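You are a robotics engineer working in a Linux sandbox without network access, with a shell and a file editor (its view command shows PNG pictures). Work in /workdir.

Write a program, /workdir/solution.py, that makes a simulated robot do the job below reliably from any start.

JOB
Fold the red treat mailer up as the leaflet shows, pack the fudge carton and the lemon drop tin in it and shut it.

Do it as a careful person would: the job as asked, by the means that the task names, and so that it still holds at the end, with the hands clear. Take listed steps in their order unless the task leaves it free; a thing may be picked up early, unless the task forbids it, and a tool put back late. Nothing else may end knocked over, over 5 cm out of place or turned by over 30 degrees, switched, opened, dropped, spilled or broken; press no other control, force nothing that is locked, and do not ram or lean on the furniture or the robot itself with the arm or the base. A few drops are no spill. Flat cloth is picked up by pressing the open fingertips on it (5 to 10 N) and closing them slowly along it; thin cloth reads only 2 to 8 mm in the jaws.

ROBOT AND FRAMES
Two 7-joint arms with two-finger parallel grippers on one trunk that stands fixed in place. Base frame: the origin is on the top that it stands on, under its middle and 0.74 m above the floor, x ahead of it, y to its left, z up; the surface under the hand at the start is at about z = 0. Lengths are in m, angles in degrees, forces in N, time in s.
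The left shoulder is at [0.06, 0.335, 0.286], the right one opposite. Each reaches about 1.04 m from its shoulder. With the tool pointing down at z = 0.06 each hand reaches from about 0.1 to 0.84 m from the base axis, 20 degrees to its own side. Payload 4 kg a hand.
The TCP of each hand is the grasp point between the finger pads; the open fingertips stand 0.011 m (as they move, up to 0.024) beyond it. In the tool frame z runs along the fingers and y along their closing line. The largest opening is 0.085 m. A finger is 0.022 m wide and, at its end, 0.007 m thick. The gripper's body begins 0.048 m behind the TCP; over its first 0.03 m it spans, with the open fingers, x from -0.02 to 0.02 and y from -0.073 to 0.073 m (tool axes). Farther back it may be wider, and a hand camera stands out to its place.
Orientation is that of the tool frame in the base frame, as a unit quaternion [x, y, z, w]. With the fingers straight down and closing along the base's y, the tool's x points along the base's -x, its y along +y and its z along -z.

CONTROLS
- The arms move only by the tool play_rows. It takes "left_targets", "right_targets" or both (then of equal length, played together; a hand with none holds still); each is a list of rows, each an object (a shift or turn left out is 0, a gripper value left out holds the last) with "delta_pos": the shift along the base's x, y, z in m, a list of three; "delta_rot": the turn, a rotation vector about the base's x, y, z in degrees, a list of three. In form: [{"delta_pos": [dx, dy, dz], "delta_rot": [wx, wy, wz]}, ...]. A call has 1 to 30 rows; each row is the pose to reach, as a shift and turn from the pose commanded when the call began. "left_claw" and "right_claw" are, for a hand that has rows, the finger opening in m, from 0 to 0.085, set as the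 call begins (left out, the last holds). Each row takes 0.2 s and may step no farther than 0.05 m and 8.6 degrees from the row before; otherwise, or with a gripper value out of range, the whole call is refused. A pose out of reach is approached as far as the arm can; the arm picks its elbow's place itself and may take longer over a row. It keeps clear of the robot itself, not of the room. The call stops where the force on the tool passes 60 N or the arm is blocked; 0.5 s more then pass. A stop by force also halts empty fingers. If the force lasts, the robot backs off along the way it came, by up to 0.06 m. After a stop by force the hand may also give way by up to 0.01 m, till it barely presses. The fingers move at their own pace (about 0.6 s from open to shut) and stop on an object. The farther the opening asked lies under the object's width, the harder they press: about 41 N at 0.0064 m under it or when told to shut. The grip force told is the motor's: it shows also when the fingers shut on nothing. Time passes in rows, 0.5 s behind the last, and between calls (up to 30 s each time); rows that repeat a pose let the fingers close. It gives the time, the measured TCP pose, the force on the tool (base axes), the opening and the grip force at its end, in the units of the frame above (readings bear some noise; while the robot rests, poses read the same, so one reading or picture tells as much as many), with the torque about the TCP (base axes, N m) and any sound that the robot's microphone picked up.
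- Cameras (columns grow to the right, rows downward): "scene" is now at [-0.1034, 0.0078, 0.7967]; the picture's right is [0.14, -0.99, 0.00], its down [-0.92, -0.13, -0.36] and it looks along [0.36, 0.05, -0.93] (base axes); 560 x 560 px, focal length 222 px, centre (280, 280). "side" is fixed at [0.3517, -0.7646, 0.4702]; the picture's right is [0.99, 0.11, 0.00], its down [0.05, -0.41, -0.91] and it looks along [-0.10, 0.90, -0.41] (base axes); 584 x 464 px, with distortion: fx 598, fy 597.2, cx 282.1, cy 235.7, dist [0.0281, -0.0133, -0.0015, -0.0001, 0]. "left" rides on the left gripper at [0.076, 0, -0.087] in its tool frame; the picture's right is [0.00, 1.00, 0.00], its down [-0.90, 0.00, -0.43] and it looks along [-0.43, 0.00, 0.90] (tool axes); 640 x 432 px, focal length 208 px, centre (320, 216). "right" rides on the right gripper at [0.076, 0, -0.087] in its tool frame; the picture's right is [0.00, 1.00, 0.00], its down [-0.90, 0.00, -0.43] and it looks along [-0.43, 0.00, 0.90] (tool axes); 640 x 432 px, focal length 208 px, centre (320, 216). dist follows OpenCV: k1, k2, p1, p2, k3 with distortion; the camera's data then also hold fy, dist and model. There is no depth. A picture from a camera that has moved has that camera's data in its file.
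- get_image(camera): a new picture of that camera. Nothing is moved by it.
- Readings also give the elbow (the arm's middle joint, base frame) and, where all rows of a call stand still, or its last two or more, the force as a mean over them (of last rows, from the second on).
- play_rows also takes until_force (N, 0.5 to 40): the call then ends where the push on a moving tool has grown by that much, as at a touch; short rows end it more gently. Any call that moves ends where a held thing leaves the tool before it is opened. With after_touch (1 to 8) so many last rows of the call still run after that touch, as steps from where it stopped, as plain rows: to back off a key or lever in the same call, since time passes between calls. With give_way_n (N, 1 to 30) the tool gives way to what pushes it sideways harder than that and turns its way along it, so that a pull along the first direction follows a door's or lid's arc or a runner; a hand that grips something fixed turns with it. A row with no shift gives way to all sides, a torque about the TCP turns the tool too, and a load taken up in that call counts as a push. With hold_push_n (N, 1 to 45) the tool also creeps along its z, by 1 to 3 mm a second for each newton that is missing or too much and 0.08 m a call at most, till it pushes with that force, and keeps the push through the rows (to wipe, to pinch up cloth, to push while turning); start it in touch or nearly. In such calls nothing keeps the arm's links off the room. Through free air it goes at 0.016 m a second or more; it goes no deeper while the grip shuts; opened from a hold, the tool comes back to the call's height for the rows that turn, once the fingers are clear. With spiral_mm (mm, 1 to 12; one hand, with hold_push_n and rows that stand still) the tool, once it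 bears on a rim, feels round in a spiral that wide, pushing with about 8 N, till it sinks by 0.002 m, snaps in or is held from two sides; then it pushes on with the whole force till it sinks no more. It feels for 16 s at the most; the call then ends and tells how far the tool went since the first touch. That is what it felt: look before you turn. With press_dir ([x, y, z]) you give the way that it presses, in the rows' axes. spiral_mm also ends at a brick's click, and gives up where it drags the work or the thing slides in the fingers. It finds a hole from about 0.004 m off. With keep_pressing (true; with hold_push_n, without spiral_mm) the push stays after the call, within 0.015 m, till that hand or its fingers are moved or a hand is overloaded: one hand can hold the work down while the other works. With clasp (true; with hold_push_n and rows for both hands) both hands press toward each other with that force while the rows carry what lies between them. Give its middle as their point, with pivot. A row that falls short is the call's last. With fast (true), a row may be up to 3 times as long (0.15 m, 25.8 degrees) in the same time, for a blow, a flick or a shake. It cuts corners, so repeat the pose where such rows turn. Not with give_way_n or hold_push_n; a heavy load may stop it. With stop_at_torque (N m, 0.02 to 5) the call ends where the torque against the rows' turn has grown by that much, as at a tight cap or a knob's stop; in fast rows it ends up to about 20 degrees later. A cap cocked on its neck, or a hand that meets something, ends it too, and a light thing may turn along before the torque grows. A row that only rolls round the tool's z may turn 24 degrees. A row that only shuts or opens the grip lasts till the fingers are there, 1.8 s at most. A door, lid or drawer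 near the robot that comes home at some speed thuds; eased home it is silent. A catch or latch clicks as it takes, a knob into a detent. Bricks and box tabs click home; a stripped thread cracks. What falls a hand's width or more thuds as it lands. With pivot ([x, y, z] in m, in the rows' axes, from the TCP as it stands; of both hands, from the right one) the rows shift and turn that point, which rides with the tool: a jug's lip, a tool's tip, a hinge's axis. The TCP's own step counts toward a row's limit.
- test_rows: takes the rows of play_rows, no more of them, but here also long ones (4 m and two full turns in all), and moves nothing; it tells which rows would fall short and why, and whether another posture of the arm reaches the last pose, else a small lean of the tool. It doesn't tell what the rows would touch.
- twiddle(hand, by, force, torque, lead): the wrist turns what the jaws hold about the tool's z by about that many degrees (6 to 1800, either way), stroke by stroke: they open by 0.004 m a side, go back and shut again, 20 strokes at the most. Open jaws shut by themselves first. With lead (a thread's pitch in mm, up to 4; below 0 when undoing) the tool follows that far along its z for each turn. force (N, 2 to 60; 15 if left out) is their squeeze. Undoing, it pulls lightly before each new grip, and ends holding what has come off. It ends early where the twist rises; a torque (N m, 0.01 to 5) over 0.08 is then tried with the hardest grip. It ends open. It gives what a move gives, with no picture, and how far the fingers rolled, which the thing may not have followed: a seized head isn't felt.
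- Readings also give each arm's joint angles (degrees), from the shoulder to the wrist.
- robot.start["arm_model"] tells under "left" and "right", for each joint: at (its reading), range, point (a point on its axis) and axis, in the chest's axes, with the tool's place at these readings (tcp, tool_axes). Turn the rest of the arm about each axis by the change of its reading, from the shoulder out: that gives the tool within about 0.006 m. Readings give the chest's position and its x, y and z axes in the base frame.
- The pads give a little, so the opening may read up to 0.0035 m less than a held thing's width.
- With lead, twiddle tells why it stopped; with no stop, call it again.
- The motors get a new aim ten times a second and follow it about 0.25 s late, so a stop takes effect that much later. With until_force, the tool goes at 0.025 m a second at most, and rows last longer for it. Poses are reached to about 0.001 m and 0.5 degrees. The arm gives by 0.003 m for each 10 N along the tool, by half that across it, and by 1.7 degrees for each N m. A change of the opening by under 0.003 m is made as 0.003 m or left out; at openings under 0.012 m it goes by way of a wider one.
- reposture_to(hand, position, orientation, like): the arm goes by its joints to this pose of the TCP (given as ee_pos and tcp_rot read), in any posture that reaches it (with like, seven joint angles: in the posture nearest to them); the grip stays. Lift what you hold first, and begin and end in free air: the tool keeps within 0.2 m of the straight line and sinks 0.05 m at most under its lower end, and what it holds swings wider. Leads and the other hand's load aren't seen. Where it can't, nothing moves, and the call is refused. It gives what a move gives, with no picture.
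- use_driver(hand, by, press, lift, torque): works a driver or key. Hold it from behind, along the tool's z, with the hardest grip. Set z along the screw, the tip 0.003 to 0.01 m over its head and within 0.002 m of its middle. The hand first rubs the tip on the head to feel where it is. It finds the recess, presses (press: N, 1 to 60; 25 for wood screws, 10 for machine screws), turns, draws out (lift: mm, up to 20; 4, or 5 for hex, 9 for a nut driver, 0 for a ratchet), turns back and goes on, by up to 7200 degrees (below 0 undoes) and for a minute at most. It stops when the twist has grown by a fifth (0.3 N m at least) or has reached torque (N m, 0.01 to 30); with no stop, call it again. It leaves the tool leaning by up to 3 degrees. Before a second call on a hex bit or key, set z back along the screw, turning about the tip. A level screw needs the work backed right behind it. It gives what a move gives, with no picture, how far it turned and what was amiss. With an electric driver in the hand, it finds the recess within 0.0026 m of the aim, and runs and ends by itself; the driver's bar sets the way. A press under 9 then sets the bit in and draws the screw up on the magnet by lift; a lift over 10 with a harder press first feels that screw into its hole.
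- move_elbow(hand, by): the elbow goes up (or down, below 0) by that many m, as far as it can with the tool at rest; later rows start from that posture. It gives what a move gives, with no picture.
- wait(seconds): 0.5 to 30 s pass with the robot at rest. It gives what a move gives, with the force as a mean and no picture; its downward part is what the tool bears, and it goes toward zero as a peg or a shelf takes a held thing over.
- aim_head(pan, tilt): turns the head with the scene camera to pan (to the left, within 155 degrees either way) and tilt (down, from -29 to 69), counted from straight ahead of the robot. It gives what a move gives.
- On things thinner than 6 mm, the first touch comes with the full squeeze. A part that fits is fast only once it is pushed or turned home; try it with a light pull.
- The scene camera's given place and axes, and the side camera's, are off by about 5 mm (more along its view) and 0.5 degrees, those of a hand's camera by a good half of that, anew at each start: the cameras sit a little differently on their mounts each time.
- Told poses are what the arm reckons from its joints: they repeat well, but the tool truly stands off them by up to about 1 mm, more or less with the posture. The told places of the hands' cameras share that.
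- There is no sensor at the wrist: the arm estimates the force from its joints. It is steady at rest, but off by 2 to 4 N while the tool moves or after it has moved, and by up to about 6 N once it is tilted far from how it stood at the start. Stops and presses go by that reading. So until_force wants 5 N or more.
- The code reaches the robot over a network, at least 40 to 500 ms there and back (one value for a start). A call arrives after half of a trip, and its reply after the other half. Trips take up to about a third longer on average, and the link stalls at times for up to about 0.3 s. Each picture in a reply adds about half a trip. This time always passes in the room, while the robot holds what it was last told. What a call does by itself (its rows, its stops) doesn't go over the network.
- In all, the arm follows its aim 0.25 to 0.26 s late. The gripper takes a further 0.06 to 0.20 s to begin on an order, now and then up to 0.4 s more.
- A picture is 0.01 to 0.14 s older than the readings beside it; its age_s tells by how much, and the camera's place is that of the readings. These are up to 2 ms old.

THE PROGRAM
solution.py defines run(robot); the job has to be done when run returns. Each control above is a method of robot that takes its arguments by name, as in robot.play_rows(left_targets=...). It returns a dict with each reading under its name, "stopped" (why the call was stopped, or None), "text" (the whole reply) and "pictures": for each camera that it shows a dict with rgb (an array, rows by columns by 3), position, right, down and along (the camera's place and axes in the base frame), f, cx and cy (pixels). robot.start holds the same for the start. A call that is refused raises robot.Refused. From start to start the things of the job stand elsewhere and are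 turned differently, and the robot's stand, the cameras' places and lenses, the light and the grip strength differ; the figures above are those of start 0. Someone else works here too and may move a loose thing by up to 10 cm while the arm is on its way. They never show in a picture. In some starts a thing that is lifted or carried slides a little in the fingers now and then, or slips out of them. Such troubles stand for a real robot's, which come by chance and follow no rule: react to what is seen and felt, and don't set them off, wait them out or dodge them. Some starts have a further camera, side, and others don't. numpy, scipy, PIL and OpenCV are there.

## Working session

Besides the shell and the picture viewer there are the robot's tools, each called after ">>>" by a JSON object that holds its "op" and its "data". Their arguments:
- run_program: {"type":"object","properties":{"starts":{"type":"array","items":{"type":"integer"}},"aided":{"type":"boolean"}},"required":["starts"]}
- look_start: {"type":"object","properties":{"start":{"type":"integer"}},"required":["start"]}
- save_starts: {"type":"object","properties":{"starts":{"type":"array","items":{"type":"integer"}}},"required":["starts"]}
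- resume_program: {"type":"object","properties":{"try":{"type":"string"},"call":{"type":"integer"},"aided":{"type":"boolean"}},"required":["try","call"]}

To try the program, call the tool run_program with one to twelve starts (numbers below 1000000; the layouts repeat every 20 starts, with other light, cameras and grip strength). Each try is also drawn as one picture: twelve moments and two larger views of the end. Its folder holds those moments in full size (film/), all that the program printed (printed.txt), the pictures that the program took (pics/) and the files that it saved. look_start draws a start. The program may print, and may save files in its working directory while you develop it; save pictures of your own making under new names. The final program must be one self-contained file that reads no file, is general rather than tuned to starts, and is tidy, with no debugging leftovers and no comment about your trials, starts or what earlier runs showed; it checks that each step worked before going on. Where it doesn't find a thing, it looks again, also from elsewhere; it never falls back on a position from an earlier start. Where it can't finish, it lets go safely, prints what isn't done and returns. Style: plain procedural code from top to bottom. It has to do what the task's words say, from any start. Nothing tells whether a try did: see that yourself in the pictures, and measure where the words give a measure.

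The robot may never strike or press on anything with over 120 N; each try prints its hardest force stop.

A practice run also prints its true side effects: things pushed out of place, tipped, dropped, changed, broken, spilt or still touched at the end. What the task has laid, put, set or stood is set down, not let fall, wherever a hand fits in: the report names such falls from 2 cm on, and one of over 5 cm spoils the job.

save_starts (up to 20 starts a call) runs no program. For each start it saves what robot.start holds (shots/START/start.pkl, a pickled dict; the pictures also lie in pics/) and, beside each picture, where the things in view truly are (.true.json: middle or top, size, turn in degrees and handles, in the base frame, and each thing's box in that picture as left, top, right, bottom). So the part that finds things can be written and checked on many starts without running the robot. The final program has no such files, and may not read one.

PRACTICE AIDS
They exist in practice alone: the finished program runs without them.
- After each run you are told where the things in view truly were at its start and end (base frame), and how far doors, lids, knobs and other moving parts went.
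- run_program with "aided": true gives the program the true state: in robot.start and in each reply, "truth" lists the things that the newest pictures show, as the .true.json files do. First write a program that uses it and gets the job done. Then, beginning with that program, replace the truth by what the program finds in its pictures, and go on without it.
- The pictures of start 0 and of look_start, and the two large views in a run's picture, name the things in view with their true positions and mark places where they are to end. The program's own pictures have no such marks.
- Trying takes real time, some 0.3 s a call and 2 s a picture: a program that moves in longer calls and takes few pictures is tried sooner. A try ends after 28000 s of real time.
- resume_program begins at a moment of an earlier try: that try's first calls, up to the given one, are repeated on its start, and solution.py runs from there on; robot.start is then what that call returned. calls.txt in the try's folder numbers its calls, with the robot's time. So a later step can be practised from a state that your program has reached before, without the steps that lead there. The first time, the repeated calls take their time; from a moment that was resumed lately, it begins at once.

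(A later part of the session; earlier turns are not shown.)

```bash
cd /workdir && ls runs | tail -12; ls runs/077_start119; cat runs/077_start119/printed.txt; sed -n 225,270p runs/077_start119/calls.txt; cat dev/dbg.py
```

```text
075_start111
075_start112
076_start112
077_start102
077_start107
077_start114
077_start115
077_start116
077_start117
077_start118
077_start119
078_start119
calls.txt
film
film.png
pics
printed.txt
solution.py
Stopped because the side wall does not come into the fingers. Not done: folding the mailer up, packing the carton and the tin, shutting the lid.
225 450.7 s play_rows
226 457.0 s play_rows
227 459.7 s play_rows
228 460.1 s get_image
229 460.9 s get_image
230 461.5 s get_image
231 462.2 s get_image
232 462.8 s get_image
233 463.5 s get_image
234 466.0 s play_rows
235 468.1 s play_rows
236 469.8 s play_rows
237 471.4 s play_rows
238 473.1 s play_rows
239 474.8 s play_rows
240 476.5 s play_rows
241 478.2 s play_rows
242 480.0 s play_rows
243 481.6 s play_rows
244 483.4 s play_rows
245 485.1 s play_rows
246 486.3 s play_rows
247 488.1 s play_rows
248 494.4 s play_rows
249 495.9 s play_rows
250 497.5 s play_rows
251 499.1 s play_rows
252 500.8 s play_rows
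253 502.3 s play_rows
254 503.4 s play_rows
255 504.8 s play_rows
256 506.6 s play_rows
257 507.7 s play_rows
258 508.9 s play_rows
259 515.3 s play_rows
260 516.8 s play_rows
261 519.8 s play_rows
262 523.6 s play_rows
263 525.4 s play_rows
264 527.9 s play_rows
# ---- development only
import json
SHORT = {"front wall": "fw", "back wall": "bw", "lid": "lid", "tuck flap": "tf"}
def short(truth):
    seen = {}
    for t in truth or []:
        n = t["name"].replace("red treat mailer ", "")
        seen[SHORT.get(n, "".join(w[0] for w in n.split()) if "now" in t and " " in n else n)] = t
    return seen
MOCK = lambda: "touch" in vars(state["robot"])
def true_now(cams=("side",)):
    seen = {}
    for c in cams: seen.update(short(state["robot"].get_image(camera=c).get("truth")))
    return seen
def say(s):
    if MOCK(): print(s)
    else:
        with open("notes.txt", "a") as f: f.write(s + "\n")
def describe(T):
    s = ""; m = T.get("red treat mailer")
    if m and "box" in state:
        d = turned(1000 * np.array(m["centre"][:2]) - state["box"][:2], -state["box"][2])
        s += " | off %.1f %.1f %.1f tilt %d" % (*d, wrap(m["yaw"] - state["box"][2]), m["tilt"])
        for n in ("fudge carton", "lemon drop tin"):
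            if n in T:
                d = turned(1000 * (np.array(T[n]["centre"][:2]) - m["centre"][:2]), -m["yaw"])
                if np.abs(d).max() < 110: s += " %s(%.0f %.0f z%.0f a%.0f)" % (n[0], *d, 1000 * T[n]["centre"][2], wrap(2 * (T[n]["yaw"] - m["yaw"])) / 2)
    return s + " " + " ".join("%s=%.0f" % (n, t["now"]) for n, t in sorted(T.items()) if abs(t.get("now", 0)) > 1.5 and re.search(ONLY[0], n))
def note(what, *vals, T=None):
    r = state["reading"]
    s = " ".join(str(np.round(v, 1)) if not isinstance(v, (str, bool, np.bool_)) else str(v) for v in vals)
    if T is None and (MOCK() or what in LOOK): T = true_now(LOOK.get(what, ("side",)))
    if T: s += describe(T)
    if MOCK():
        s += " || " + " ".join("%s~%s:%.0f" % (a.replace("left_", "L").replace("right_", "R"), b, f) for (a, b), f in state["robot"].touch.items() if f > .5 and not ("pad" in a and b in ("floor", "table", "fw", "tf", "bw", "lid"))); state["robot"].touch.clear()
        if ELB[0]: s += " E " + " ".join("%s%d..%d q6>%d" % (h[0], *e) for h, e in state["robot"].elb.items() if e[0] < 999); state["robot"].elb = dict.fromkeys(HANDS, (999, -999, 999))
    elif ELB[0]:
        s += " | e %d %d" % (100 * r["left_elbow"][1], 100 * r["right_elbow"][1])
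    say("%4.0f #%d %s %s" % (r["time_s"], CALLS[0], what, s))
def watch(tag):
    TAG[0] = tag; T = true_now(("scene", "left", "right")); TAG[0] = ""
    note("@" + tag, T=T); return T
LONG = {'floor': 'floor', 'fw': 'front', 'bw': 'back', 'lid': 'lid', 'tf': 'tuck'}
for _a, _m in (('r', '+'), ('l', '-')): LONG.update({_a + 'fe': 'front ear' + _m, _a + 'be': 'back ear' + _m, _a + 'lw': 'wing' + _m, _a + 'ow': 'outer' + _m, _a + 'wt': 'top' + _m, _a + 'iw': 'inner' + _m})
BRIEF = {v: k for k, v in LONG.items()}
def recent():
    T = {}
    for t in RECENT[-3:]: T.update(short(t))
    return T
def note_located(pose, bent, loose, shares):
    old, state["box"] = state["box"], pose
    note("LOC", (100 * shares).astype(int), "moved", np.r_[turned((pose - old)[:2], -old[2]), wrap(pose[2] - old[2])], *("%s~%d" % (BRIEF[n], bent[n]) for n in loose), T=recent())
    state["box"] = old
def note_fold(name, scores):
    note("FOLD", "%s~%d" % (BRIEF[name], state["folds"][name]), (scores - scores.min()).astype(int) if len(scores) < 5 else "", T=recent())
    t = recent().get(BRIEF[name])
    if t and abs(t["now"] - state["folds"][name]) > 25: say("     > WRONG %s" % name)
def note_negative(side):
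    pass
def true_box(cams=("scene",)):
    m = true_now(cams)["red treat mailer"]
    state["box"] = np.array([1000 * m["centre"][0], 1000 * m["centre"][1], m["yaw"]])
def item_error(name, place):
    t = recent().get({"carton": "fudge carton", "tin": "lemon drop tin", "ring": "lemon drop tin"}[name.split()[-1]])
    return np.r_[place[:2] - 1000 * np.array(t["centre"][:2]), wrap(2 * (place[2] - t["yaw"])) / 2 * ("carton" in name)] if t else "?"
def note_begin(robot):
    state["robot"] = robot if "touch" in vars(robot) else trace(robot)
def begin(robot):
    state.update(robot=robot, reading=robot.start, pose={}, clicks=0, shift=np.zeros(3), folds={}, items={}, grips={}, mounts={c: np.zeros(6) for c in ("scene",) + HANDS}, arms=robot.start.get("arm_model") or ARMS)
    note_begin(robot)
    for h in HANDS: state["pose"][h] = measured(h)
    if "touch" in vars(robot):
        for h in HANDS: state["pose"][h][3] = -180 if h == "left" else 180
        def true_item(name):
            t = true_now()[{"carton": "fudge carton", "tin": "lemon drop tin"}[name]]
            return np.array([1000 * t["centre"][0], 1000 * t["centre"][1], t["yaw"]])
        def m_find(names, hands=HANDS):
            fly({hand: over(hand, lookout(hand), 250) for hand in hands}); state["items"].update({n: true_item(n) for n in names})
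        def m_locate(*loose):
            T = true_now(); m = T["red treat mailer"]; old = state["box"]
            state["box"] = np.array([1000 * m["centre"][0], 1000 * m["centre"][1], old[2] + wrap(m["yaw"] - old[2])])
            state["folds"].update({n: T[BRIEF[n]]["now"] for n in loose})
            note("LOC", state["box"] - old); return np.hypot(*(state["box"] - old)[:2]) + 2 * abs(state["box"][2] - old[2])
        def m_fold(name, views=None, angles=range(0, 100, 5)):
            a = true_now()[BRIEF[name]]["now"] if name != "floor" else 9 * np.sign(angles[-1]); state["folds"][name] = min(angles, key=lambda x: abs(x - a)); note("FOLD", name, a); return state["folds"][name]
        globals().update(find_items=m_find, item_near=lambda v, n, a, r=0: true_item(n.split()[-1]), locate=m_locate, measure_fold=m_fold, look=lambda *c: [{"place": np.zeros(3)} for _ in c])
LOOK = {k: ('scene',) for k in ('GIVEUP', 'lowered', 'straight', 'guided', 'entered', 'home', 'dragged')}; ONLY = ['.']; ELB = [0]; TAG = [""]; RECENT = []; CALLS = [0]
def err(*hands):
    return " ".join("%s d%s z%.1f F%s" % (h[0].upper(), np.round((measured(h) - state["pose"][h])[:3], 1), measured(h)[2], np.round(force(h)).astype(int)) for h in hands or HANDS)
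def trace(robot):
    def wrapped(n):
        def call(**k):
            r = getattr(robot, n)(**k); CALLS[0] += 1
            if n == "get_image":
                RECENT.append(r.get("truth"))
                with open("looks.jsonl", "a") as f: f.write(json.dumps(dict(n=CALLS[0], tag=TAG[0], items={k: list(v) for k, v in state["items"].items()}, camera=k["camera"], truth=r.get("truth"), box=list(state.get("box", [])), folds=state["folds"], mounts={c: list(m) for c, m in state["mounts"].items()}), default=float) + "\n")
            elif r["stopped"] or "sound" in r["text"].lower(): say("     > #%d %s %s" % (CALLS[0], (r["stopped"] or "")[:80], " ".join(l[:70] for l in r["text"].split("\n") if "sound" in l.lower())))
            if n == "play_rows" and not r["stopped"]:
                for h in HANDS:
                    d = np.linalg.norm(1000 * np.array(r[h + "_ee_pos"]) - state["pose"][h][:3])
                    if d > 3 + np.linalg.norm(r[h + "_force"]) / 1.8 and "hold_push_n" not in k: say("     > #%d SHORT %s %.0f %s" % (CALLS[0], h, d, " ".join(l[:260] for l in r["text"].split("\n") if not re.match("(left|right|time|chest|head|pict)", l))))
            return r
        return call
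    class Proxy:
        def __getattr__(s, n): return wrapped(n) if n not in ("Refused", "start") else getattr(robot, n)
    return Proxy()
ARMS = {'left': {'at': [1.15, 17.63, -34.16, 82.27, 9.88, 83.07, 144.77], 'range': [[-175.0, 175.0], [-126.0, 126.0], [-175.0, 175.0], [2.0, 145.0], [-175.0, 175.0], [-117.0, 117.0], [-175.0, 175.0]], 'point': [[0.06, 0.33, -0.1283], [0.0601, 0.3354, 0.0], [0.1239, 0.3405, 0.2005], [0.1841, 0.334, 0.4021], [0.3496, 0.2094, 0.3782], [0.4354, 0.1486, 0.3654], [0.4354, 0.1484, 0.198]], 'axis': [[0.0, 0.0, -1.0], [0.02, 0.9998, 0.0], [0.3028, -0.0061, 0.9531], [0.5516, 0.8166, -0.17], [0.8109, -0.5727, -0.1202], [0.577, 0.8168, 0.0003], [0.0006, 0.0, -1.0]], 'slides': [False, False, False, False, False, False, False], 'tcp': [0.4355, 0.1484, 0.0559], 'tool_axes': [[-1.0, 0.0001, -0.0006], [0.0001, 1.0, 0.0], [0.0006, 0.0, -1.0]]}, 'right': {'at': [-17.6, 15.78, -50.48, 88.52, 12.21, 81.33, 146.36], 'range': [[-175.0, 175.0], [-126.0, 126.0], [-175.0, 175.0], [2.0, 145.0], [-175.0, 175.0], [-117.0, 117.0], [-175.0, 175.0]], 'point': [[0.06, -0.33, -0.1283], [0.0584, -0.3351, 0.0], [0.111, -0.3585, 0.2025], [0.1622, -0.3705, 0.4063], [0.3306, -0.251, 0.3767], [0.4177, -0.1928, 0.3611], [0.4179, -0.1923, 0.1936]], 'axis': [[0.0, 0.0, 1.0], [0.3023, 0.9532, 0.0], [-0.2592, 0.0822, -0.9623], [-0.5152, 0.831, 0.2098], [-0.8233, -0.5479, 0.1481], [-0.5539, 0.8326, 0.0007], [-0.0019, -0.0021, 1.0]], 'slides': [False, False, False, False, False, False, False], 'tcp': [0.4182, -0.192, 0.0516], 'tool_axes': [[-1.0, 0.0, -0.0019], [0.0, 1.0, 0.0021], [0.0019, 0.0021, -1.0]]}}
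def recall(mounts=None, **k):
    state.update(k)
    if mounts: state["mounts"] = {c: np.array(m) for c, m in mounts.items()}
```

```bash
cd /workdir && cat dev/p1_arm.py dev/p2_see.py dev/p3_items.py
```

```text
# ---------------------------------------------------------------- keeping the elbows in

def arm_at(hand, joints):
    """TCP, tool orientation and elbow for these joint angles, from the robot's own arm model."""
    model, start = state["arms"][hand], state["reading"]
    rot, shift, elbow = Rotation.from_matrix(np.array(start["chest axes"]).T), np.array(start["chest position"]), None
    for index, (angle, zero, point, axis) in enumerate(zip(joints, model["at"], model["point"], model["axis"])):
        place = rot.apply(point) + shift
        if index == 3:
            elbow = place
        rot = rot * Rotation.from_rotvec(np.array(axis) * (angle - zero), degrees=True)
        shift = place - rot.apply(point)
    tool = rot * Rotation.from_matrix(np.array(model["tool_axes"]).T)
    return 1000 * (rot.apply(model["tcp"]) + shift), tool, 1000 * elbow


def set_elbow(hand, out, pose=None):
    """Swing the elbow until it stands 'out' mm from the robot's middle, and the hand through free air to a pose."""
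    pose = state["pose"][hand] = state["pose"][hand] if pose is None else pose
    goal = orientation(pose)

    def misses(joints):
        tcp, tool, elbow = arm_at(hand, joints)
        return np.r_[tcp - pose[:3], 300 * (tool * goal.inv()).as_rotvec(),
                     0.1 * (elbow[1] - (out if hand == "left" else -out))]
    low, high = np.array(state["arms"][hand]["range"]).T + [[4.0], [-4.0]]
    low[[1, 5]] = 5.0
    fits = [least_squares(misses, (60, 25, 60, 115, -40, 60, roll), bounds=(low, high), max_nfev=25)
            for roll in (-90, 90)]
    joints = min(fits, key=lambda fit: fit.cost).x
    state["reading"] = state["robot"].reposture_to(hand=hand, position=(pose[:3] / 1000).tolist(),
                                                   orientation=goal.as_quat().tolist(), like=joints.tolist())


# ---------------------------------------------------------------- the shapes of the things
# The mailer's frame has its origin in the middle of the floor panel, x along the long side and y toward the lid.

def rim(corners):
    """Points all round an outline, 8 mm apart at the most."""
    corners = np.array(corners, float)
    return np.vstack([np.linspace(a, b, int(np.linalg.norm(b - a) / 8) + 1, endpoint=False)
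                      for a, b in zip(corners, np.roll(corners, -1, 0))])


def rectangle(x0, x1, y0, y1):
    return rim([(x0, y0), (x1, y0), (x1, y1), (x0, y1)])


EAR = rim([(90, 54), (133, 54), (137, 58), (137, 91), (114, 105.5), (90, 107)])
WING = rim([(82, 112), (92, 113.5), (103, 119), (116, 132), (131, 154), (131, 185), (82, 202)])
TUCK = rim([(-77, 209.1), (77, 209.1), (77, 245), (71, 256), (60, 261), (-60, 261), (-71, 256), (-77, 245)])
INNER = rim([(158, -48.5), (213.8, -45.5), (213.8, 45.5), (158, 48.5)])
# Each panel: the one it hangs on, its outline in the flat blank, and its crease's distance and direction.
PANELS = {"floor": (None, rectangle(-93.3, 93.3, -51.4, 51.4), 0.0, 0),
          "front": ("floor", rectangle(-90, 90, -109.4, -51.4), 51.4, -90),
          "back": ("floor", rectangle(-90, 90, 51.4, 109.4), 51.4, 90),
          "lid": ("back", rectangle(-82, 82, 109.4, 209.1), 109.4, 90),
          "tuck": ("lid", TUCK, 209.1, 90)}
MARKS = {1: "+", -1: "-"}
PANELS.update({name + mark: (parent.replace("*", mark), outline * (end, 1), crease, 90 - 90 * end)
               for end, mark in MARKS.items() for name, parent, outline, crease in (
                   ("front ear", "front", EAR * (1, -1), 90.0), ("back ear", "back", EAR, 90.0),
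                   ("wing", "lid", WING, 82.0), ("outer", "floor", rectangle(93.3, 151.3, -53, 53), 93.3),
                   ("top", "outer*", rectangle(151.3, 158, -49, 49), 151.3), ("inner", "top*", INNER, 158.0))})
CIRCLE = unit(np.arange(0, 360, 10)).T
CARTON = rectangle(-47.5, 47.5, -21, 21)
# Each item's outline and the heights of the faces that show; the ring is the line printed on the tin's lid.
ITEMS = {"carton": (CARTON, (0, 18)), "tin": (25.5 * CIRCLE, (0, 17)), "ring": (18.8 * CIRCLE, (17,)),
         "packed carton": (CARTON, (CARD, CARD + 18)), "packed tin": (25.5 * CIRCLE, (CARD + 17,))}
# Mixes of red, green and blue in which each thing stands out from the table, or from the box's shaded floor.
TINTS = {"mailer": (1.0, -1.3, 0.0), "carton": (-0.78, 0.0, 1.0), "tin": (0.0, 1.0, -2.0), "ring": (0.7, 0.7, 0.0),
         "packed carton": (-1.5, 0.0, 4.0), "packed tin": (-0.8, 2.0, -1.0)}


def sheets(thing, pose, folds):
    """The thing at this pose as flat outlines in the base frame, each with its normal."""
    spin, shift = Rotation.from_euler("z", pose[2], degrees=True).as_matrix(), np.r_[pose[:2], CARD / 2]
    if thing in ITEMS:
        outline, heights = ITEMS[thing]
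        return [(outline @ spin.T[:2] + shift + (0, 0, z - CARD), spin[:, 2]) for z in heights]
    # The floor's own angle tips the whole box up on one of its ends.
    frames = {None: (spin, shift + (0, 0, 94.0 * abs(unit(folds.get("floor", 0.0))[1])))}
    for name, (parent, outline, crease, way) in PANELS.items():
        spin, shift = frames[parent]
        hinge = np.r_[crease * unit(way), 0.0]
        folded = spin @ cv2.Rodrigues(np.r_[unit(way - 90), 0.0] * np.radians(folds.get(name, 0.0)))[0]
        frames[name] = folded, shift + (spin - folded) @ hinge
    return [(panel[1] @ frames[name][0].T[:2] + frames[name][1], frames[name][0][:, 2])
            for name, panel in PANELS.items()]


# ---------------------------------------------------------------- seeing

def as_view(camera, picture):
    return {"camera": camera, "rgb": picture["rgb"].astype(np.float32), "place": 1000 * np.array(picture["position"]),
            "axes": np.array([picture["right"], picture["down"], picture["along"]]), "f": picture["f"],
            "centre": np.array([picture["cx"], picture["cy"]]) - 0.5}


def look(*cameras):
    return [as_view(camera, state["robot"].get_image(camera=camera)["pictures"][camera]) for camera in cameras]


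def project(view, points):
    """Pixels of base frame points, allowing for how the camera really sits on its mount."""
    mount = state["mounts"][view["camera"]]
    local = (points - view["place"]) @ view["axes"].T
    local = local + mount[:3] + np.cross(np.radians(mount[3:]), local)
    return view["centre"] + view["f"] * local[..., :2] / np.maximum(local[..., 2:], 10.0)


def sample(image, pixels, outside=0.0):
    return cv2.remap(image, pixels.astype(np.float32), None, cv2.INTER_LINEAR, borderValue=outside)


def faces(view, shape):
    """The outlines of a shape's faces that are turned toward the camera."""
    return [points + CARD / 2 * normal * np.sign(normal @ (view["place"] - points[0])) for points, normal in shape]


def silhouette(size, outlines):
    mask = np.zeros(size, np.uint8)
    for outline in outlines:
        cv2.fillPoly(mask, [np.round(16 * outline).astype(np.int32)], 1, shift=4)
    return mask


def colour_map(thing, view):
    """From 0 to 1, how much each pixel has the thing's colour."""
    return np.clip(view["rgb"] @ np.float32(TINTS[thing]) / (view["rgb"].max(2) + 20) / 0.3, 0, 1)


def search(thing, views, around, reach, turns, folds):
    """The pose within reach (x, y) of 'around' where the thing's silhouette best covers its colour, and how well."""
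    step, points = 2.5, np.vstack([points for points, _ in sheets(thing, (0, 0, 0), folds)])
    level, half = points[:, 2].mean(), int(np.linalg.norm(points * (1, 1, 0.5), axis=1).max() / step) + 12
    xs, ys = (middle + step * np.arange(-half - int(far / step), half + int(far / step) + 1)
              for middle, far in zip(around, reach))
    grid = np.dstack([*np.meshgrid(xs, ys), np.full((len(ys), len(xs)), level)])
    seen, best = [sample(colour_map(thing, view), project(view, grid)) for view in views], (around, -1.0)
    for yaw in around[2] + np.array(turns):
        shape, scores = sheets(thing, (*around[:2], yaw), folds), 0.0
        for view, image in zip(views, seen):
            eye = view["place"]
            flat = [eye[:2] + (face - eye)[:, :2] * (level - eye[2]) / np.minimum(face[:, 2:] - eye[2], -1)
                    for face in faces(view, shape)]
            inside = silhouette((2 * half + 1,) * 2, [(outline - around[:2]) / step + half for outline in flat])
            border = cv2.dilate(inside, np.ones((11, 11))) - inside
            pattern = np.float32(inside / max(inside.sum(), 1) - 2 * border / max(border.sum(), 1))
            scores = scores + np.maximum(cv2.matchTemplate(image, pattern, cv2.TM_CCORR), 0)
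        _, score, _, (column, row) = cv2.minMaxLoc(scores)
        if score > best[1]:
            best = np.array([xs[column + half], ys[row + half], yaw]), score
    return best


def edges(thing, view, shape, reach):
    """For the points of a shape's silhouette: which they are, their normals, and where the picture has an edge."""
    outlines = [project(view, points) for points in faces(view, shape)]
    mask = silhouette(view["rgb"].shape[:2], outlines)
    pixels = np.vstack(outlines)
    normals = np.vstack([turned(np.roll(outline, -1, 0) - np.roll(outline, 1, 0), -90)
                         * np.sign(cv2.contourArea(np.float32(outline), True)) for outline in outlines])
    normals /= np.linalg.norm(normals, axis=1, keepdims=True) + 1e-9
    within, beyond = sample(mask, pixels[:, None] + normals[:, None] * [[-1.5], [2.0]]).T
    offsets = np.arange(-reach - 1, reach + 1.1, 0.5)
    profiles = sample(view["rgb"] @ np.float32(TINTS[thing]), pixels[:, None] + normals[:, None] * offsets[:, None],
                      np.nan)
    chosen = np.flatnonzero((within > beyond) & np.isfinite(profiles).all(1))
    drops = profiles[chosen, :-4] - profiles[chosen, 4:]
    peak = drops.argmax(1)
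    weights = np.maximum(drops - 0.7 * drops.max(1, keepdims=True), 1e-6) * (
        np.abs(np.arange(drops.shape[1]) - peak[:, None]) <= 3)
    offset = weights @ offsets[2:-2] / weights.sum(1)
    sharp = (drops.max(1) > 30) & (np.abs(offsets[2:-2][peak]) < reach)
    found = chosen[sharp]
    return found, normals[found], (pixels[found] * normals[found]).sum(1) + offset[sharp], len(chosen)


def fit(thing, views, pose, folds, loose=(), calibrate=False):
    """Refine a pose, the 'loose' folds and, if asked, the cameras' mounts until the edges match the pictures.

    Gives the pose, the folds and, for each view, the share of the silhouette that lies on an edge.
    """
    cameras = sorted({view["camera"] for view in views}) if calibrate else []
    start = np.r_[pose, [folds.get(name, 0.0) for name in loose], np.zeros(6 * len(cameras))]
    spread = np.r_[30, 30, 15, [10] * len(loose), [1, 1, 1, 0.1, 0.1, 0.1] * len(cameras)]

    def shape_for(values):
        state["mounts"].update(zip(cameras, values[3 + len(loose):].reshape(-1, 6)))
        return sheets(thing, values, {**folds, **dict(zip(loose, values[3:]))})

    def misses(values):
        shape = shape_for(values)
        return [(project(view, np.vstack(faces(view, shape))[found]) * normals).sum(1) - aims
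                for view, (found, normals, aims, _) in zip(views, traced)]
    values = start
    for reach in (5, 3, 2.5, 2.5) if thing in ITEMS else (12, 8, 5, 3, 2.5, 2.5):
        shape = shape_for(values)
        traced = [edges(thing, view, shape, reach) for view in views]
        miss = np.concatenate(misses(values))
        slopes = np.array([np.concatenate(misses(values + 0.01 * step)) - miss for step in np.diag(spread)]).T / 0.01
        change = np.zeros(len(values))
        for scale in (reach, reach / 2, reach / 4, reach / 4):
            weighted = slopes.T / (1 + ((miss + slopes @ change) / scale) ** 2) ** 2
            change = -np.linalg.solve(weighted @ slopes + np.eye(len(values)),
                                      weighted @ miss + (values - start) / spread)
        values = values + change * spread
    shares = [np.sum(np.abs(miss) < 1.2) / max(trace[3], 25) for miss, trace in zip(misses(values), traced)]
    return values[:3], {**folds, **dict(zip(loose, values[3:]))}, np.array(shares)


# ---------------------------------------------------------------- finding the things

TABLE_MIDDLE, TABLE_REACH = np.array([340.0, 0.0, 0.0]), (310, 500)
TURNS = {"mailer": range(0, 360, 6), "carton": range(0, 180, 9), "tin": (0,)}
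WIDTHS = {"carton": 42.0, "tin": 51.0}


def lookout(hand, turn=0.0):
    """A pose from which the hand's camera overlooks the work."""
    side = 1 if hand == "left" else -1
    return np.array([365.0 - 35.0 * unit(turn)[0], side * 150.0, 250.0, -side * turn, 0.0, 0.0])


def holds_card(hand):
    return 1 < opening(hand) < 12 and state["reading"][hand + "_grasp_force"] > 5


def survey():
    """Find the flat blank, and from several views of it how the cameras really sit on their mounts."""
    state["reading"] = state["robot"].aim_head(pan=0, tilt=68)
    for hand in HANDS:
        set_elbow(hand, 275, lookout(hand, 180))
    views = look(*HANDS)
    for turn in (0, 150, 0):
        fly({hand: [lookout(hand, turn)] for hand in HANDS}, jaws=dict.fromkeys(HANDS, 85))
        views = look("scene", *HANDS) + views[:2]
        guess, _ = search("mailer", views[:3], TABLE_MIDDLE, TABLE_REACH, TURNS["mailer"], {})
        state["box"], _, shares = fit("mailer", views, guess, {}, calibrate=True)
        note("survey", 100 * shares)
        if np.sort(shares)[1] > 0.65 and turn == 0:
            return views[0]
        views = views[1:]
    raise GiveUp("the flat mailer is not to be seen")


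def locate(*loose):
    """Measure the mailer's pose and the folds named; gives how far it lies from where it was thought to be."""
    expected, folds = state["box"], state["folds"]
    for attempt in range(3):
        views = look("scene", *HANDS)
        turns = TURNS["mailer"] if attempt else range(-36, 37, 6)
        found, _ = search("mailer", views[:1], expected, (130, 130), turns, folds)
        pose, bent, shares = max((fit("mailer", views, start, folds, loose) for start in (expected, found)),
                                 key=lambda result: result[2].sum() + result[2][0])
        note_located(pose, bent, loose, shares)
        if shares.max() > 0.5 or shares.sum() > 0.9:
            pose[2] = expected[2] + wrap(pose[2] - expected[2])
            state.update(box=pose, folds=bent)
            return np.hypot(*(pose - expected)[:2]) + 2 * abs(pose[2] - expected[2])
        fly({hand: [raised(state["pose"][hand], 0 if holds_card(hand) else 70)] for hand in HANDS})
    raise GiveUp("the mailer is not to be seen")


def measure_fold(name, views=None, angles=range(0, 100, 5)):
    """Note and give the angle of a fold at which the mailer's silhouette takes in the most red and the least else."""
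    shapes = [sheets("mailer", state["box"], {**state["folds"], name: angle}) for angle in angles]
    scores = np.zeros(len(shapes))
    for view in views or look("scene", *HANDS):
        size = np.linalg.norm(view["place"] - np.r_[state["box"][:2], 0]) / view["f"]
        red = ((colour_map("mailer", view) > 0.8) - 0.5) * size ** 2
        scores += [np.sum(red * silhouette(red.shape, [project(view, face) for face in faces(view, shape)]))
                   for shape in shapes]
    state["folds"][name] = angles[scores.argmax()]
    note_fold(name, scores)
    return state["folds"][name]


def find_items(names, hands=HANDS):
    """From above, note where the items lie; the hands look from elsewhere if one of them is not to be seen."""
    for turn, out in ((0, 1.0), (-70, 1.6), (80, 1.2)):
        fly({hand: over(hand, lookout(hand, turn) * (1, out, 1, 1, 1, 1), 250) for hand in hands})
        views = look("scene", *HANDS)
        found = {name: search(name, views, TABLE_MIDDLE, TABLE_REACH, TURNS[name], {}) for name in names}
        state["items"].update({name: place for name, (place, score) in found.items() if score > 0.45})
        note("items", *(x for n, (p, s) in found.items() for x in (n, 100 * s, item_error(n, p))))
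        names = [name for name, (place, score) in found.items() if score <= 0.45]
        if not names:
            return
    raise GiveUp("the %s is not to be seen" % names[0])


def item_near(view, name, around, reach=115):
    """An item's exact place in a hand's view, or None if it is not there."""
    place, score = search(name, [view], around, (reach, reach), TURNS[name.split()[-1]], {})
    exact, _, shares = fit("ring" if name == "tin" else name, [view], place, {})
    note("near", name, 100 * score, 100 * shares, item_error(name, place), item_error(name, exact))
    return None if score < 0.3 else exact if shares[0] > 0.35 else place


def seen_from_box(place):
    """A place on the table in the mailer's frame."""
    return np.r_[turned((place - state["box"])[:2], -state["box"][2]), place[2] - state["box"][2]]


def hemmed_in(name):
    """Whether an item lies so near the standing box that a hand cannot get at it."""
    return bool(state["folds"]) and (np.abs(seen_from_box(state["items"][name])[:2]) < (170, 130)).all()


def bare_share(view, side):
    """How much of the table beside the work, on that side of the robot, is bare."""
    def hues(points):
        colours = sample(view["rgb"], project(view, np.c_[points, np.zeros(len(points))])[None])[0] + 1
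        return colours[:, 1:] / colours[:, :1]
    table = np.median(hues(state["box"][:2] + turned(245 * CIRCLE + (0, 39), state["box"][2])), axis=0)
    lane = hues(np.array([(x, side * y) for x in range(300, 490, 10) for y in range(270, 360, 10)], float))
    return np.mean((np.abs(lane - table).max(1) < 0.15)[lane[:, 0] > 0.45].tolist() + [True])


def choose_side(view):
    """The side of the robot where the items will wait, and how far to shift the work away from anything near."""
    if bare_share(view, -1) < 0.4:
        return 1, np.array([30.0, 60.0, 0.0])
    left = sum(place[1] for place in state["items"].values()) > 100 and bare_share(view, 1) > 0.4
    return 1 if left else -1, np.zeros(3)


# ---------------------------------------------------------------- picking up the items

def item_pose(hand, name, place, turn, pitch, roll=0.0):
    """Jaws astride an item on the table, the hand leaning toward its camera side and across that."""
    level = 3 + 11 * unit(pitch)[1] + 28 * abs(unit(roll)[1])
    return at(hand, (0, 0, level), turn, turned((pitch, roll), turn), WIDTHS[name], frame=(*place[:2], 0))


def reach_for(hand, name, place):
    """The hand's turn, pitch and roll at an item: it leans away from its shoulder as far as the arm needs."""
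    bearing = np.degrees(np.arctan2(*(place[:2] - SHOULDERS[hand][:2])[::-1]))
    along = bearing / 2 + wrap(2 * place[2] - bearing) / 2
    turns = [bearing] if name == "tin" else [along, along - 180 * np.sign(along - bearing)]

    def room(grip):
        pose = item_pose(hand, name, place, *grip)
        wrist = pose[:3] + orientation(pose).apply([0, 0, -310])
        return min(np.linalg.norm(wrist - SHOULDERS[hand]) - 272, wrist[0] - 60, 0)
    return max(((turn, pitch, 0.8 * max(pitch - 30, 0) * unit(bearing - turn)[1])
                for turn in turns for pitch in range(0, 43, 3)), key=room)


def pick(hand, name):
    """Grip an item where the hand's own camera sees it; gives the hand's pitch, or None if the box is in the way."""
    for attempt in range(6):
        if hemmed_in(name):
            return None
        place = state["items"][name]
        turn, pitch, roll = reach_for(hand, name, place)
        hover = raised(item_pose(hand, name, place, turn, pitch, roll), 50)
        fly({hand: over(hand, hover, 120)}, jaws={hand: 80})
        seen = item_near(*look(hand), name, place)
        if seen is None:
            find_items([name], [hand])
            continue
        state["items"][name], spin = seen, wrap(2 * (seen[2] - turn)) / 2 * (name == "carton")
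        if np.linalg.norm(seen[:2] - place[:2]) > 20 or abs(spin) > 20:
            continue
        pose = item_pose(hand, name, seen, turn + spin, pitch, roll)
        pose[3] = hover[3] + spin
        fly({hand: [raised(pose, 20)]}, 100.0)
        if go(hand, [pose], 25.0, until_force=15):
            set_jaws(hand, 0, 0.6)
            note("picked", opening(hand), pitch, roll, err(hand))
            if 12 < opening(hand) < WIDTHS[name] + 5:
                return pitch
            set_jaws(hand, 80)
    raise GiveUp("the %s does not come into the fingers" % name)


def carry(hand, way, speed=200.0, **options):
    """Take what the hand holds along waypoints; False if it has slipped out."""
    done = play({hand: in_rows(state["pose"][hand], way, speed)}, {}, carrying=True, **options)
    held = "left the tool" not in (state["reading"]["stopped"] or "") and opening(hand) > 12
    if held and not done and not options:
        raise GiveUp("the %s hand was stopped: %s" % (hand, state["reading"]["stopped"]))
    return held


def set_down(hand, name, way, pose):
    """Carry the held item along a way, lower it to a pose until it touches, and let go; False if it slipped out."""
    held = carry(hand, way + [raised(pose, 12)]) and carry(hand, [raised(pose, -4)], 20.0, until_force=9)
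    here = state["pose"][hand]
    state["items"][name] = (here[:3] + orientation(here).apply([0, 0, 14])) * (1, 1, 0) + (0, 0, here[3])
    note("lowered" if held else "SLIPPED", err(hand))
    go(hand, [raised(here, 2)], 20.0, jaws=WIDTHS[name] + 6, pause=0.4)
    return held


def parking_spot(name, lane):
    """A spot in the lane that is clear of the other item and of the blank."""
    other = state["items"]["tin" if name == "carton" else "carton"][:2]
    blank = np.vstack([points[:, :2] for points, _ in sheets("mailer", state["box"], {})])
    places = (440, 465, 335, 310) if name == "carton" else (335, 310, 440, 465, 280, 490)
    spots = [np.array([x, lane + np.sign(lane) * out, 0]) for out in (0, 40) for x in places]
    return max(spots, key=lambda spot: min(np.linalg.norm(spot[:2] - other) - 92,
                                           np.linalg.norm(spot[:2] - blank, axis=1).min() - 55, 0))


def park_items(side):
    """Set the items aside, out of the way of the folding and near the hand that will pack them."""
    hand, lane = hand_at(side), side * 320.0 + 0.7 * state["shift"][1]
    for attempt in range(10):
        astray = [name for name, (x, y, _) in state["items"].items() if side * (y - lane) < -20 or not 265 < x < 505]
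        if not astray:
            return
        name = astray[0]
        if side * state["items"][name][1] < 50:
            fly({hand_at(-side): [np.array([370.0, state["items"][name][1] - 210 * side, 330.0, 0.0, 0.0, 0.0])]})
        pitch, spot = pick(hand, name), parking_spot(name, lane)
        pose = item_pose(hand, name, spot, reach_for(hand, name, spot)[0], pitch)
        up, across, _ = over(hand, pose, pose[2] + 28)
        set_down(hand, name, [up, up + (across - up) * (0.4, 0.4, 0, 0, 0, 0), across], pose)
        find_items(WIDTHS)
    raise GiveUp("the items cannot be set aside")
```

```bash
cd /workdir && cat dev/p4_place.py dev/p6_shut.py
```

```text
# ---------------------------------------------------------------- bringing the flat blank into place

WALLS_POSE = np.array([285.0, -105.0, 0.0])     # lid to the left: front and back wall face the two arms
SIDES_POSE = np.array([415.0, 0.0, 90.0])       # lid toward the robot: each arm faces one end
TURNING_SPOT = np.array([280.0, 0.0])           # the blank can make a full turn about here
ROBOT_FEET = np.array([[0.0, 0.0], [55.0, 0.0], [60.0, 330.0], [60.0, -330.0]])
# Pairs of inside corners of the blank's outline: a fingertip in each, and it cannot get away.
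CAGES = [np.array(pair) for side in (1.0, -1.0) for pair in (
    [(137 * side, 53), (-137 * side, -53)], [(82 * side, 202), (-137 * side, -53)])]


def room_for(hand, poses):
    """Least margin to the robot's feet, the elbow's fold and the wrist's stops, up to the first pose without any."""
    margins = []
    for pose in poses:
        parts = pose[:3] + orientation(pose).apply([(0, 0, -60), (0, 55, -60), (0, -55, -60), (85, 0, -100),
                                                    (-25, 0, -100), (0, 0, -310)])
        margin = min(np.linalg.norm(parts[:5, None, :2] - ROBOT_FEET, axis=2).min() - 72,
                     np.linalg.norm(parts[5] - SHOULDERS[hand]) - 258, 150 - abs(pose[3] - TURN_FROM[hand] - 180))
        if margin < 0:
            break
        margins.append(margin)
    return np.array(margins)


def blank_way(start):
    """Poses of the blank on its way: clear of the robot's feet, round, and on to where the walls are folded."""
    start = np.r_[start[:2], wrap(start[2])]
    turning = np.linspace(start[2], 0, int(abs(start[2]) / 6) + 2) if abs(start[2]) > 12 else []
    outline = np.vstack([panel[1] for panel in PANELS.values()])
    knots = [np.r_[TURNING_SPOT - (turned(outline, yaw).min(0) + turned(outline, yaw).max(0)) / 2, yaw] + state["shift"]
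             for yaw in turning]
    knots = [start, *knots, WALLS_POSE + state["shift"]]
    if knots[1][0] > start[0] + 10:
        knots.insert(1, np.r_[knots[1][0], start[1:]])
    way = [start]
    for a, b in zip(knots, knots[1:]):
        count = int(max(np.linalg.norm(b[:2] - a[:2]) / 22, abs(b[2] - a[2]) / 6)) + 1
        way += [a + (b - a) * (i + 1) / count for i in range(count)]
    return way


def nook_pose(hand, grip, box, gap=0.0, z=0.0):
    """Shut fingers leaning into an inside corner of the blank, 'gap' clear of both its edges."""
    corner, quarter, lean = grip
    out = np.sign(corner)
    nose = -np.round([out @ unit(quarter), out @ unit(quarter - 90)]) * (11, 7)
    pose = at(hand, (*(corner + out * (gap + 0.5)), z), quarter, -out * lean, nose=nose, frame=box)
    pose[3] = quarter + box[2]
    return pose


def best_cage(way):
    """The pair of corners, and the hands' turns in them, that takes the blank farthest along its way."""
    options = []
    for pair in CAGES + [pair[::-1] for pair in CAGES]:
        across = np.degrees(np.arctan2(*(pair[0] - pair[1])[::-1]))
        usable = way[:np.argmin([abs(wrap(box[2] + across - 90)) < 82 for box in way] + [False])]
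        if len(usable) < 2:
            continue
        best = {}
        for hand, corner in zip(HANDS, pair):
            scores = []
            first = int(round((TURN_FROM[hand] - way[0][2]) / 90)) * 90
            for quarter in range(first, first + 361, 90):
                # Leaning far along the jaws' line, the fingers' backs would rest on the card.
                for lean, cost in (((9, 9), 0), ((20, 1), 100), ((1, 10), 100)):
                    grip = corner, quarter, lean[::-1] if quarter % 180 else lean
                    margins = room_for(hand, (nook_pose(hand, grip, box) for box in usable))
                    scores.append((len(margins), np.minimum(margins, 60).sum() / max(len(margins), 1) - cost, grip))
            best[hand] = max(scores, key=lambda score: score[:2])
        options.append((min(best[hand][0] for hand in HANDS), sum(best[hand][1] for hand in HANDS),
                        {hand: best[hand][2] for hand in HANDS}))
    reach, _, grips = max(options, key=lambda option: option[:2], default=(0, 0, None))
    if reach < 2:
        raise GiveUp("the hands cannot get at the blank's corners")
    return way[:reach], grips


def shove_blank():
    """Cage the blank between two fingertips on the table and take it as far along its way as they can."""
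    way, grips = best_cage(blank_way(state["box"]))

    def both(box, gap, z):
        return {hand: nook_pose(hand, grips[hand], box, gap, z) for hand in HANDS}
    fly({hand: over(hand, pose, 90) for hand, pose in both(way[0], 10, 15).items()}, jaws=dict.fromkeys(HANDS, 0))
    if locate() > 7:
        return
    note("cage", len(way), str({h: (*g[0].astype(int).tolist(), *g[1:]) for h, g in grips.items()}), way[-1])
    steps = [both(way[0], 10, z) for z in (7, 1, -1.2)] + [both(way[0], gap, -1.2) for gap in (6, 2, 1)]
    steps += [both(box, 1, -1.2) for box in way[1:]] + [both(way[-1], gap, -1.2) for gap in (1, 0.5, 0.5, 4, 6)]
    steps += [both(way[-1], 6, z) for z in (10, 50)]
    together({hand: [step[hand] for step in steps] for hand in HANDS})
    state["box"] = way[-1]
    note("shoved", err())
    fly({hand: [pose] for hand, pose in both(way[-1], 6, 70).items()})


def place_blank():
    """Shove the blank until it lies where its walls can be folded."""
    for attempt in range(8):
        locate()
        off = state["box"] - WALLS_POSE - state["shift"]
        if np.hypot(*off[:2]) < 12 and abs(wrap(off[2])) < 4:
            state["box"][2] = wrap(state["box"][2])
            for hand in HANDS:
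                set_elbow(hand, 275, lookout(hand))
            return
        shove_blank()
    raise GiveUp("the blank does not come to its place")


# ---------------------------------------------------------------- packing

# Where each item is to lie along the box, toward the packing hand's end, and the marks it has to keep between.
BERTHS = {"carton": (27.0, -23.5, 77.5), "tin": (-49.5, -77.5, -16.0)}


def put_in(side, name):
    """That end's hand fetches an item and sets it down in the box, while the other bends the lid out of its way."""
    hand, x = hand_at(side), side * BERTHS[name][0]
    while hemmed_in(name):
        if side * (state["box"] - state["shift"])[1] < -60:
            raise GiveUp("the %s lies too near the box to be picked up" % name)
        slide_box(-side, state["box"] - state["shift"] - (0, 60 * side, 0))
    move_lid(-side, 89.5, 64, 1)
    pitch = pick(hand, name)
    if pitch is not None:
        way = [at(hand, (along, 1, z), 90 - 90 * side, (pitch * side, 0), jaws=WIDTHS[name])
               for along, z in ((175 * side, 40), (160 * side, 108), (x, 108), (x, 30), (x, 8 + pitch / 5))]
        set_down(hand, name, [raised(state["pose"][hand], 30)] + way[:-1], way[-1])


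def items_in_box(side):
    """From above, the places of the items that lie in the box, in its frame."""
    hand = hand_at(side)
    fly({hand: over(hand, at(hand, (15 * side, -30, 160), -90), 184)})
    move_lid(-side, 89.5, 90)
    locate()
    view, = look(hand)
    seen = {name: item_near(view, "packed " + name, state["box"], 62) for name in BERTHS}
    places = {name: seen_from_box(place) for name, place in seen.items() if place is not None}
    note("in box", *places.values())
    return {name: place for name, place in places.items() if (np.abs(place[:2]) < (84, 48)).all()}


def out_of_berth(side, name, place):
    """How far an item at this place reaches into the other's berth or under the lid's flaps to come."""
    along, across = ((place[:2] + turned(ITEMS[name][0], place[2])) * (side, 1)).T
    return max(BERTHS[name][1] - along.min(), along.max() - BERTHS[name][2], -43 - across.min())


def drag_item(side, name, place):
    """Shift an item in the box to its berth by pressing the fingertips on its top."""
    hand, give = hand_at(side), 2.0
    shift = np.array([side * BERTHS[name][0] - place[0], max(-place[1], 0)])

    def on_top(z):
        return at(hand, (place[0], np.clip(place[1] - 5, -15, 4), z), 90 - 90 * side)
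    move_lid(-side, 89.5, 64, 1)
    fly({hand: [on_top(150), on_top(70)]}, jaws={hand: 0})
    go(hand, [on_top(12)], 25.0, until_force=8)
    start = raised(state["pose"][hand], -2.5)
    end = start + np.r_[turned(shift * (1 + give / np.linalg.norm(shift)), state["box"][2]), 0, 0, 0, 0]
    go(hand, [start, end], 15.0, pause=0.4)
    note("dragged", shift, err(hand))
    fly({hand: [raised(end, 50)]}, 60.0)


def pack_items(side):
    hand, places, tried = hand_at(side), {}, set()
    hold_lid(-side, 89.5, 90)
    fly({hand: [outside(side, -20, 100, 0, 170)]})
    slide_box(-side, SIDES_POSE + (0, 50 * side, 25 * side))
    for attempt in range(14):
        astray = {name: out_of_berth(side, name, place) - 0.25 * attempt for name, place in places.items()}
        missing = [name for name in BERTHS if name not in places]
        if max(astray.values(), default=0) > 0:
            name = max(astray, key=astray.get)
            drag_item(side, name, places[name])
        elif missing:
            if missing[0] in tried:
                find_items(missing[:1], [hand])
            tried.add(missing[0])
            put_in(side, missing[0])
        else:
            fly({hand: over(hand, outside(side, -20, 100, 10, 170), 150)})
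            return
        places = items_in_box(side)
    raise GiveUp("the items do not come to lie flat in the box")


# ---------------------------------------------------------------- the lid's wings

LID_HINGE = np.array([51.4, 59.6])


def wing_pose(side, angle, clear=0.0):
    """Shut fingers on the outer face of a lid wing that is folded by this angle."""
    lean = (np.interp(angle, [30, 110], [35, 50]) * side, np.interp(angle, [0, 110], [0, -22]))
    along, normal = np.r_[unit(-angle) * (side, 1), 0], np.r_[unit(90 - angle) * (side, 1), 0]
    facing = orientation([0, 0, 0, 90 - 90 * side, *lean]).inv().apply(normal)
    thick = max(np.abs(facing[:2]) @ (11, 7), np.abs(facing[:2]) @ (10, 12) + 6.5 * facing[2])
    spot = np.interp(angle, [40, 100, 150], [36, 27, 32]) * along + (thick + CARD / 2 + clear) * normal
    return at(hand_at(side), spot + (82.0 * side, 51.4, 103), 90 - 90 * side, lean)


def fold_wing(side):
    """Sweep the wing round, well past square, so that it springs back to square; the other hand holds the lid."""
    hand, name = hand_at(side), "wing" + MARKS[side]
    for attempt in range(3):
        move_lid(-side, 89.5, 90, 4)
        fly({hand: [outside(side, 30, 106, 30, 165), outside(side, 78, 106, 30, 165), wing_pose(side, 0, 16)]},
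            jaws={hand: 0})
        go(hand, [wing_pose(side, angle) for angle in np.linspace(0, 162, 14)], 70.0, pause=3.0)
        note("wing", err(hand))
        fly({hand: [wing_pose(side, 130), wing_pose(side, 105), wing_pose(side, 80, 8),
                    outside(side, 20, 106, 30, 165)]}, 150.0)
        move_lid(-side, 89.5, 90)
        if measure_fold(name, look("scene"), (0, 30, 90)) == 90:
            return
        locate()
    raise GiveUp("a wing of the lid does not stay folded in")


def straighten_tuck(side):
    """Push the tuck flap upright, out of the way of a grip on the lid from above."""
    hand = hand_at(side)
    way = [at(hand, (15 * side, *(LID_HINGE + (-9, 99.7) + 36 * unit(angle))), 90 - 90 * side, (20 * side, -35))
           for angle in (180, 150, 120, 100, 82)]
    fly({hand: [outside(side, -35, 165, 25, 150), way[0]]})
    go(hand, way, 60.0, pause=1.0)
    fly({hand: way[2::-2]})
    state["folds"]["tuck"] = 25
    note("straight")


def fold_wings(side):
    slide_box(-side, SIDES_POSE + (0, -20 * side, 0))
    fold_wing(side)
    straighten_tuck(side)
    hold_lid(side, 89.5, 90, TOP)
    let_lid_go(-side)
    slide_box(side, SIDES_POSE + (0, 20 * side, 0))
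    fold_wing(-side)


# ---------------------------------------------------------------- shutting

def tuck_pose(hand, lid, fold, reach):
    """Shut fingers on the tuck flap, 'reach' from its crease; the lid stands at 90 and is shut at 180."""
    spot = LID_HINGE + 99.7 * unit(lid) + CARD / 2 * unit(lid + fold - 90) + reach * unit(lid + fold)
    return at(hand, (0, *spot), -90, (0, -np.interp(fold, [30, 100], [28, 42])), nose=(-11, 0))


def hinge_pose(side, lean, away=0.0):
    """Shut fingers against the back wall; as the hand rocks forward, its knuckle takes the lid down."""
    y = np.interp(lean, [0, 30], [52.5, 54.0]) + away + 21 * np.tan(np.radians(max(-lean, 0)))
    tip = np.array([y, 40.0]) - 6.5 * unit(90 - lean)
    return at(hand_at(side), (0, *tip), 90 - 90 * side, (0, lean), nose=(0, 11.8 * side))


def press_lid_home(hand):
    """Press on the lid's front edge until the flaps have settled, and draw the hand back."""
    pose = at(hand, (0, -47, 60.5), -90)
    if go(hand, [raised(pose, 3)], 25.0, until_force=20) and press(hand, pose, 12):
        go(hand, [state["pose"][hand]], pause=6.0)
    note("home", err())
    fly({hand: [at(hand, (0, -47, 110), -90), at(hand, (0, -140, 190), -90), lookout(hand)]})


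def lower_lid(side):
    """That end's hand backs the box and lowers the lid while the other guides the tuck flap in."""
    back, front = hand_at(side), hand_at(-side)

    def before(y, z, lean=42):
        return at(front, (0, y, z), -90, (0, -lean), nose=(-11, 0))
    fly({back: [at(back, (50 * side, 150, 215), 90 - 90 * side, (10 * side, 25)), raised(hinge_pose(side, 38, 45), 50),
                hinge_pose(side, 38, 12)],
         front: [before(-130, 200, 20), before(-95, 80), before(-66, 44)]}, jaws={back: 0, front: 0})
    together({back: [hinge_pose(side, 38, away) for away in (8, 4, 0)],
              front: [before(y, 44) for y in (-62, -58, -54)]})
    note("backed", err())
    go(back, [hinge_pose(side, lean) for lean in (28, 18, 8, 0, -6, -13)], 50.0)
    note("lowered", err())

    # The tuck flap is bent under until its edge hangs inside the front wall, and then goes down with the lid.
    way = [tuck_pose(front, 142, fold, 40) for fold in (10, 30, 50, 65, 80, 95, 108, 120)]
    fly({front: [before(-100, 60), before(-115, 150, 30), raised(way[0], 15)]})
    go(front, way, 50.0)
    note("guided", err())
    steps = (-17, 146, 120, 37), (-21, 150, 119, 33), (-25, 154, 117, 27), (-28, 157, 114, 23), (-28, 157, 114, 23)
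    together({back: [hinge_pose(side, step[0]) for step in steps],
              front: [tuck_pose(front, *step[1:]) for step in steps]})
    note("entered", err())

    fly({front: [before(-62, 80), before(-66, 112), before(-40, 114)]}, 120.0)
    go(front, [before(-36, 98)], 40.0)
    together({front: in_rows(state["pose"][front], [before(-37, 88, 30), at(front, (0, -47, 72), -90)], 100.0, 10),
              back: [hinge_pose(side, lean) for lean in np.linspace(-26, 20, 10)]})
    press_lid_home(front)
    fly({back: [hinge_pose(side, 20, 20), at(back, (0, 150, 170), 90 - 90 * side, (0, 10)), lookout(back)]})


def shut_lid(side):
    """Turn the box so that one arm is behind it and one before it, and shut it."""
    fly({hand_at(-side): [outside(-side, 0, 235, 0, 160)]})
    slide_box(side, np.array([395.0, 15 * side, 90 - 90 * side]))
    move_lid(side, 89.5, 97)
    let_lid_go(side)
    state["folds"].update(lid=0, tuck=20)
    for attempt in range(4):
        if state["folds"]["lid"] < 65:
            locate("lid", "tuck")
            lower_lid(side)
        else:
            locate("lid")
            fly({hand_at(-side): [at(hand_at(-side), (0, -47, 110), -90)]})
            press_lid_home(hand_at(-side))
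        state["folds"].update(tuck=90)
        if measure_fold("lid", angles=range(0, 96, 3)) >= 86:
            return
        state["folds"].update(tuck=90 if state["folds"]["lid"] >= 65 else 60)
    raise GiveUp("the lid does not stay shut")
```

```bash
cd /workdir && cat runs/078_start119/solution.py | tail -30; cat runs/078_start119/printed.txt | head -40; ls runs/077_start119/pics | tail -8; ls runs/077_start119/film
```

```text
def run(robot):
    for r in (robot.start, robot.wait(seconds=0.5), robot.wait(seconds=1)):
        print(r["time_s"], r["stopped"], *[(h, r[h+"_gripper_width"], r[h+"_grasp_force"], r[h+"_ee_pos"], r[h+"_force"]) for h in ("left","right")])
    print(robot.start["text"][:300])
516.8 stopped in row 3 (left hand): the force on the tool changed by as much as was asked; the commanded pose now lies on the row's line, as far along as the tool got ('left', 0.0372, 11.0, [0.4259, 0.0573, 0.046], [-2.0, 0.0, 2.1]) ('right', 0.0032, 28.7, [0.3655, -0.1211, 0.1458], [-0.1, -2.2, 1.7])
518.2 None ('left', 0.0372, 11.0, [0.4262, 0.0574, 0.046], [-2.2, 0.4, 1.3]) ('right', 0.0032, 29.1, [0.3655, -0.1209, 0.146], [0.5, -1.9, 1.1])
520.1 None ('left', 0.0372, 10.7, [0.4262, 0.0574, 0.046], [-1.9, 0.5, 1.2]) ('right', 0.0032, 29.0, [0.3655, -0.1209, 0.1459], [0.4, -2.0, 1.1])
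time_s: 516.8
left_ee_pos: [0.4259, 0.0573, 0.046]
left_tcp_rot: [0.982, 0.004, -0.189, 0.006]
left_force: [-2.0, 0.0, 2.1]
left_torque: [0.23, -0.19, 0.06]
left_gripper_width: 0.0372
left_grasp_force: 11.0
left_joint angles: [45.6, 53.3, 29.8, 84.4, -34.0, 72.4, -4.9]
left_elbow: [0.302, 0.0921, 0.
257_right.json
257_right.png
258_scene.json
258_scene.png
259_left.json
259_left.png
260_right.json
260_right.png
00_0s.png
01_34s.png
02_73s.png
03_106s.png
04_157s.png
05_219s.png
06_300s.png
07_360s.png
08_382s.png
09_414s.png
10_462s.png
11_528s.png
```

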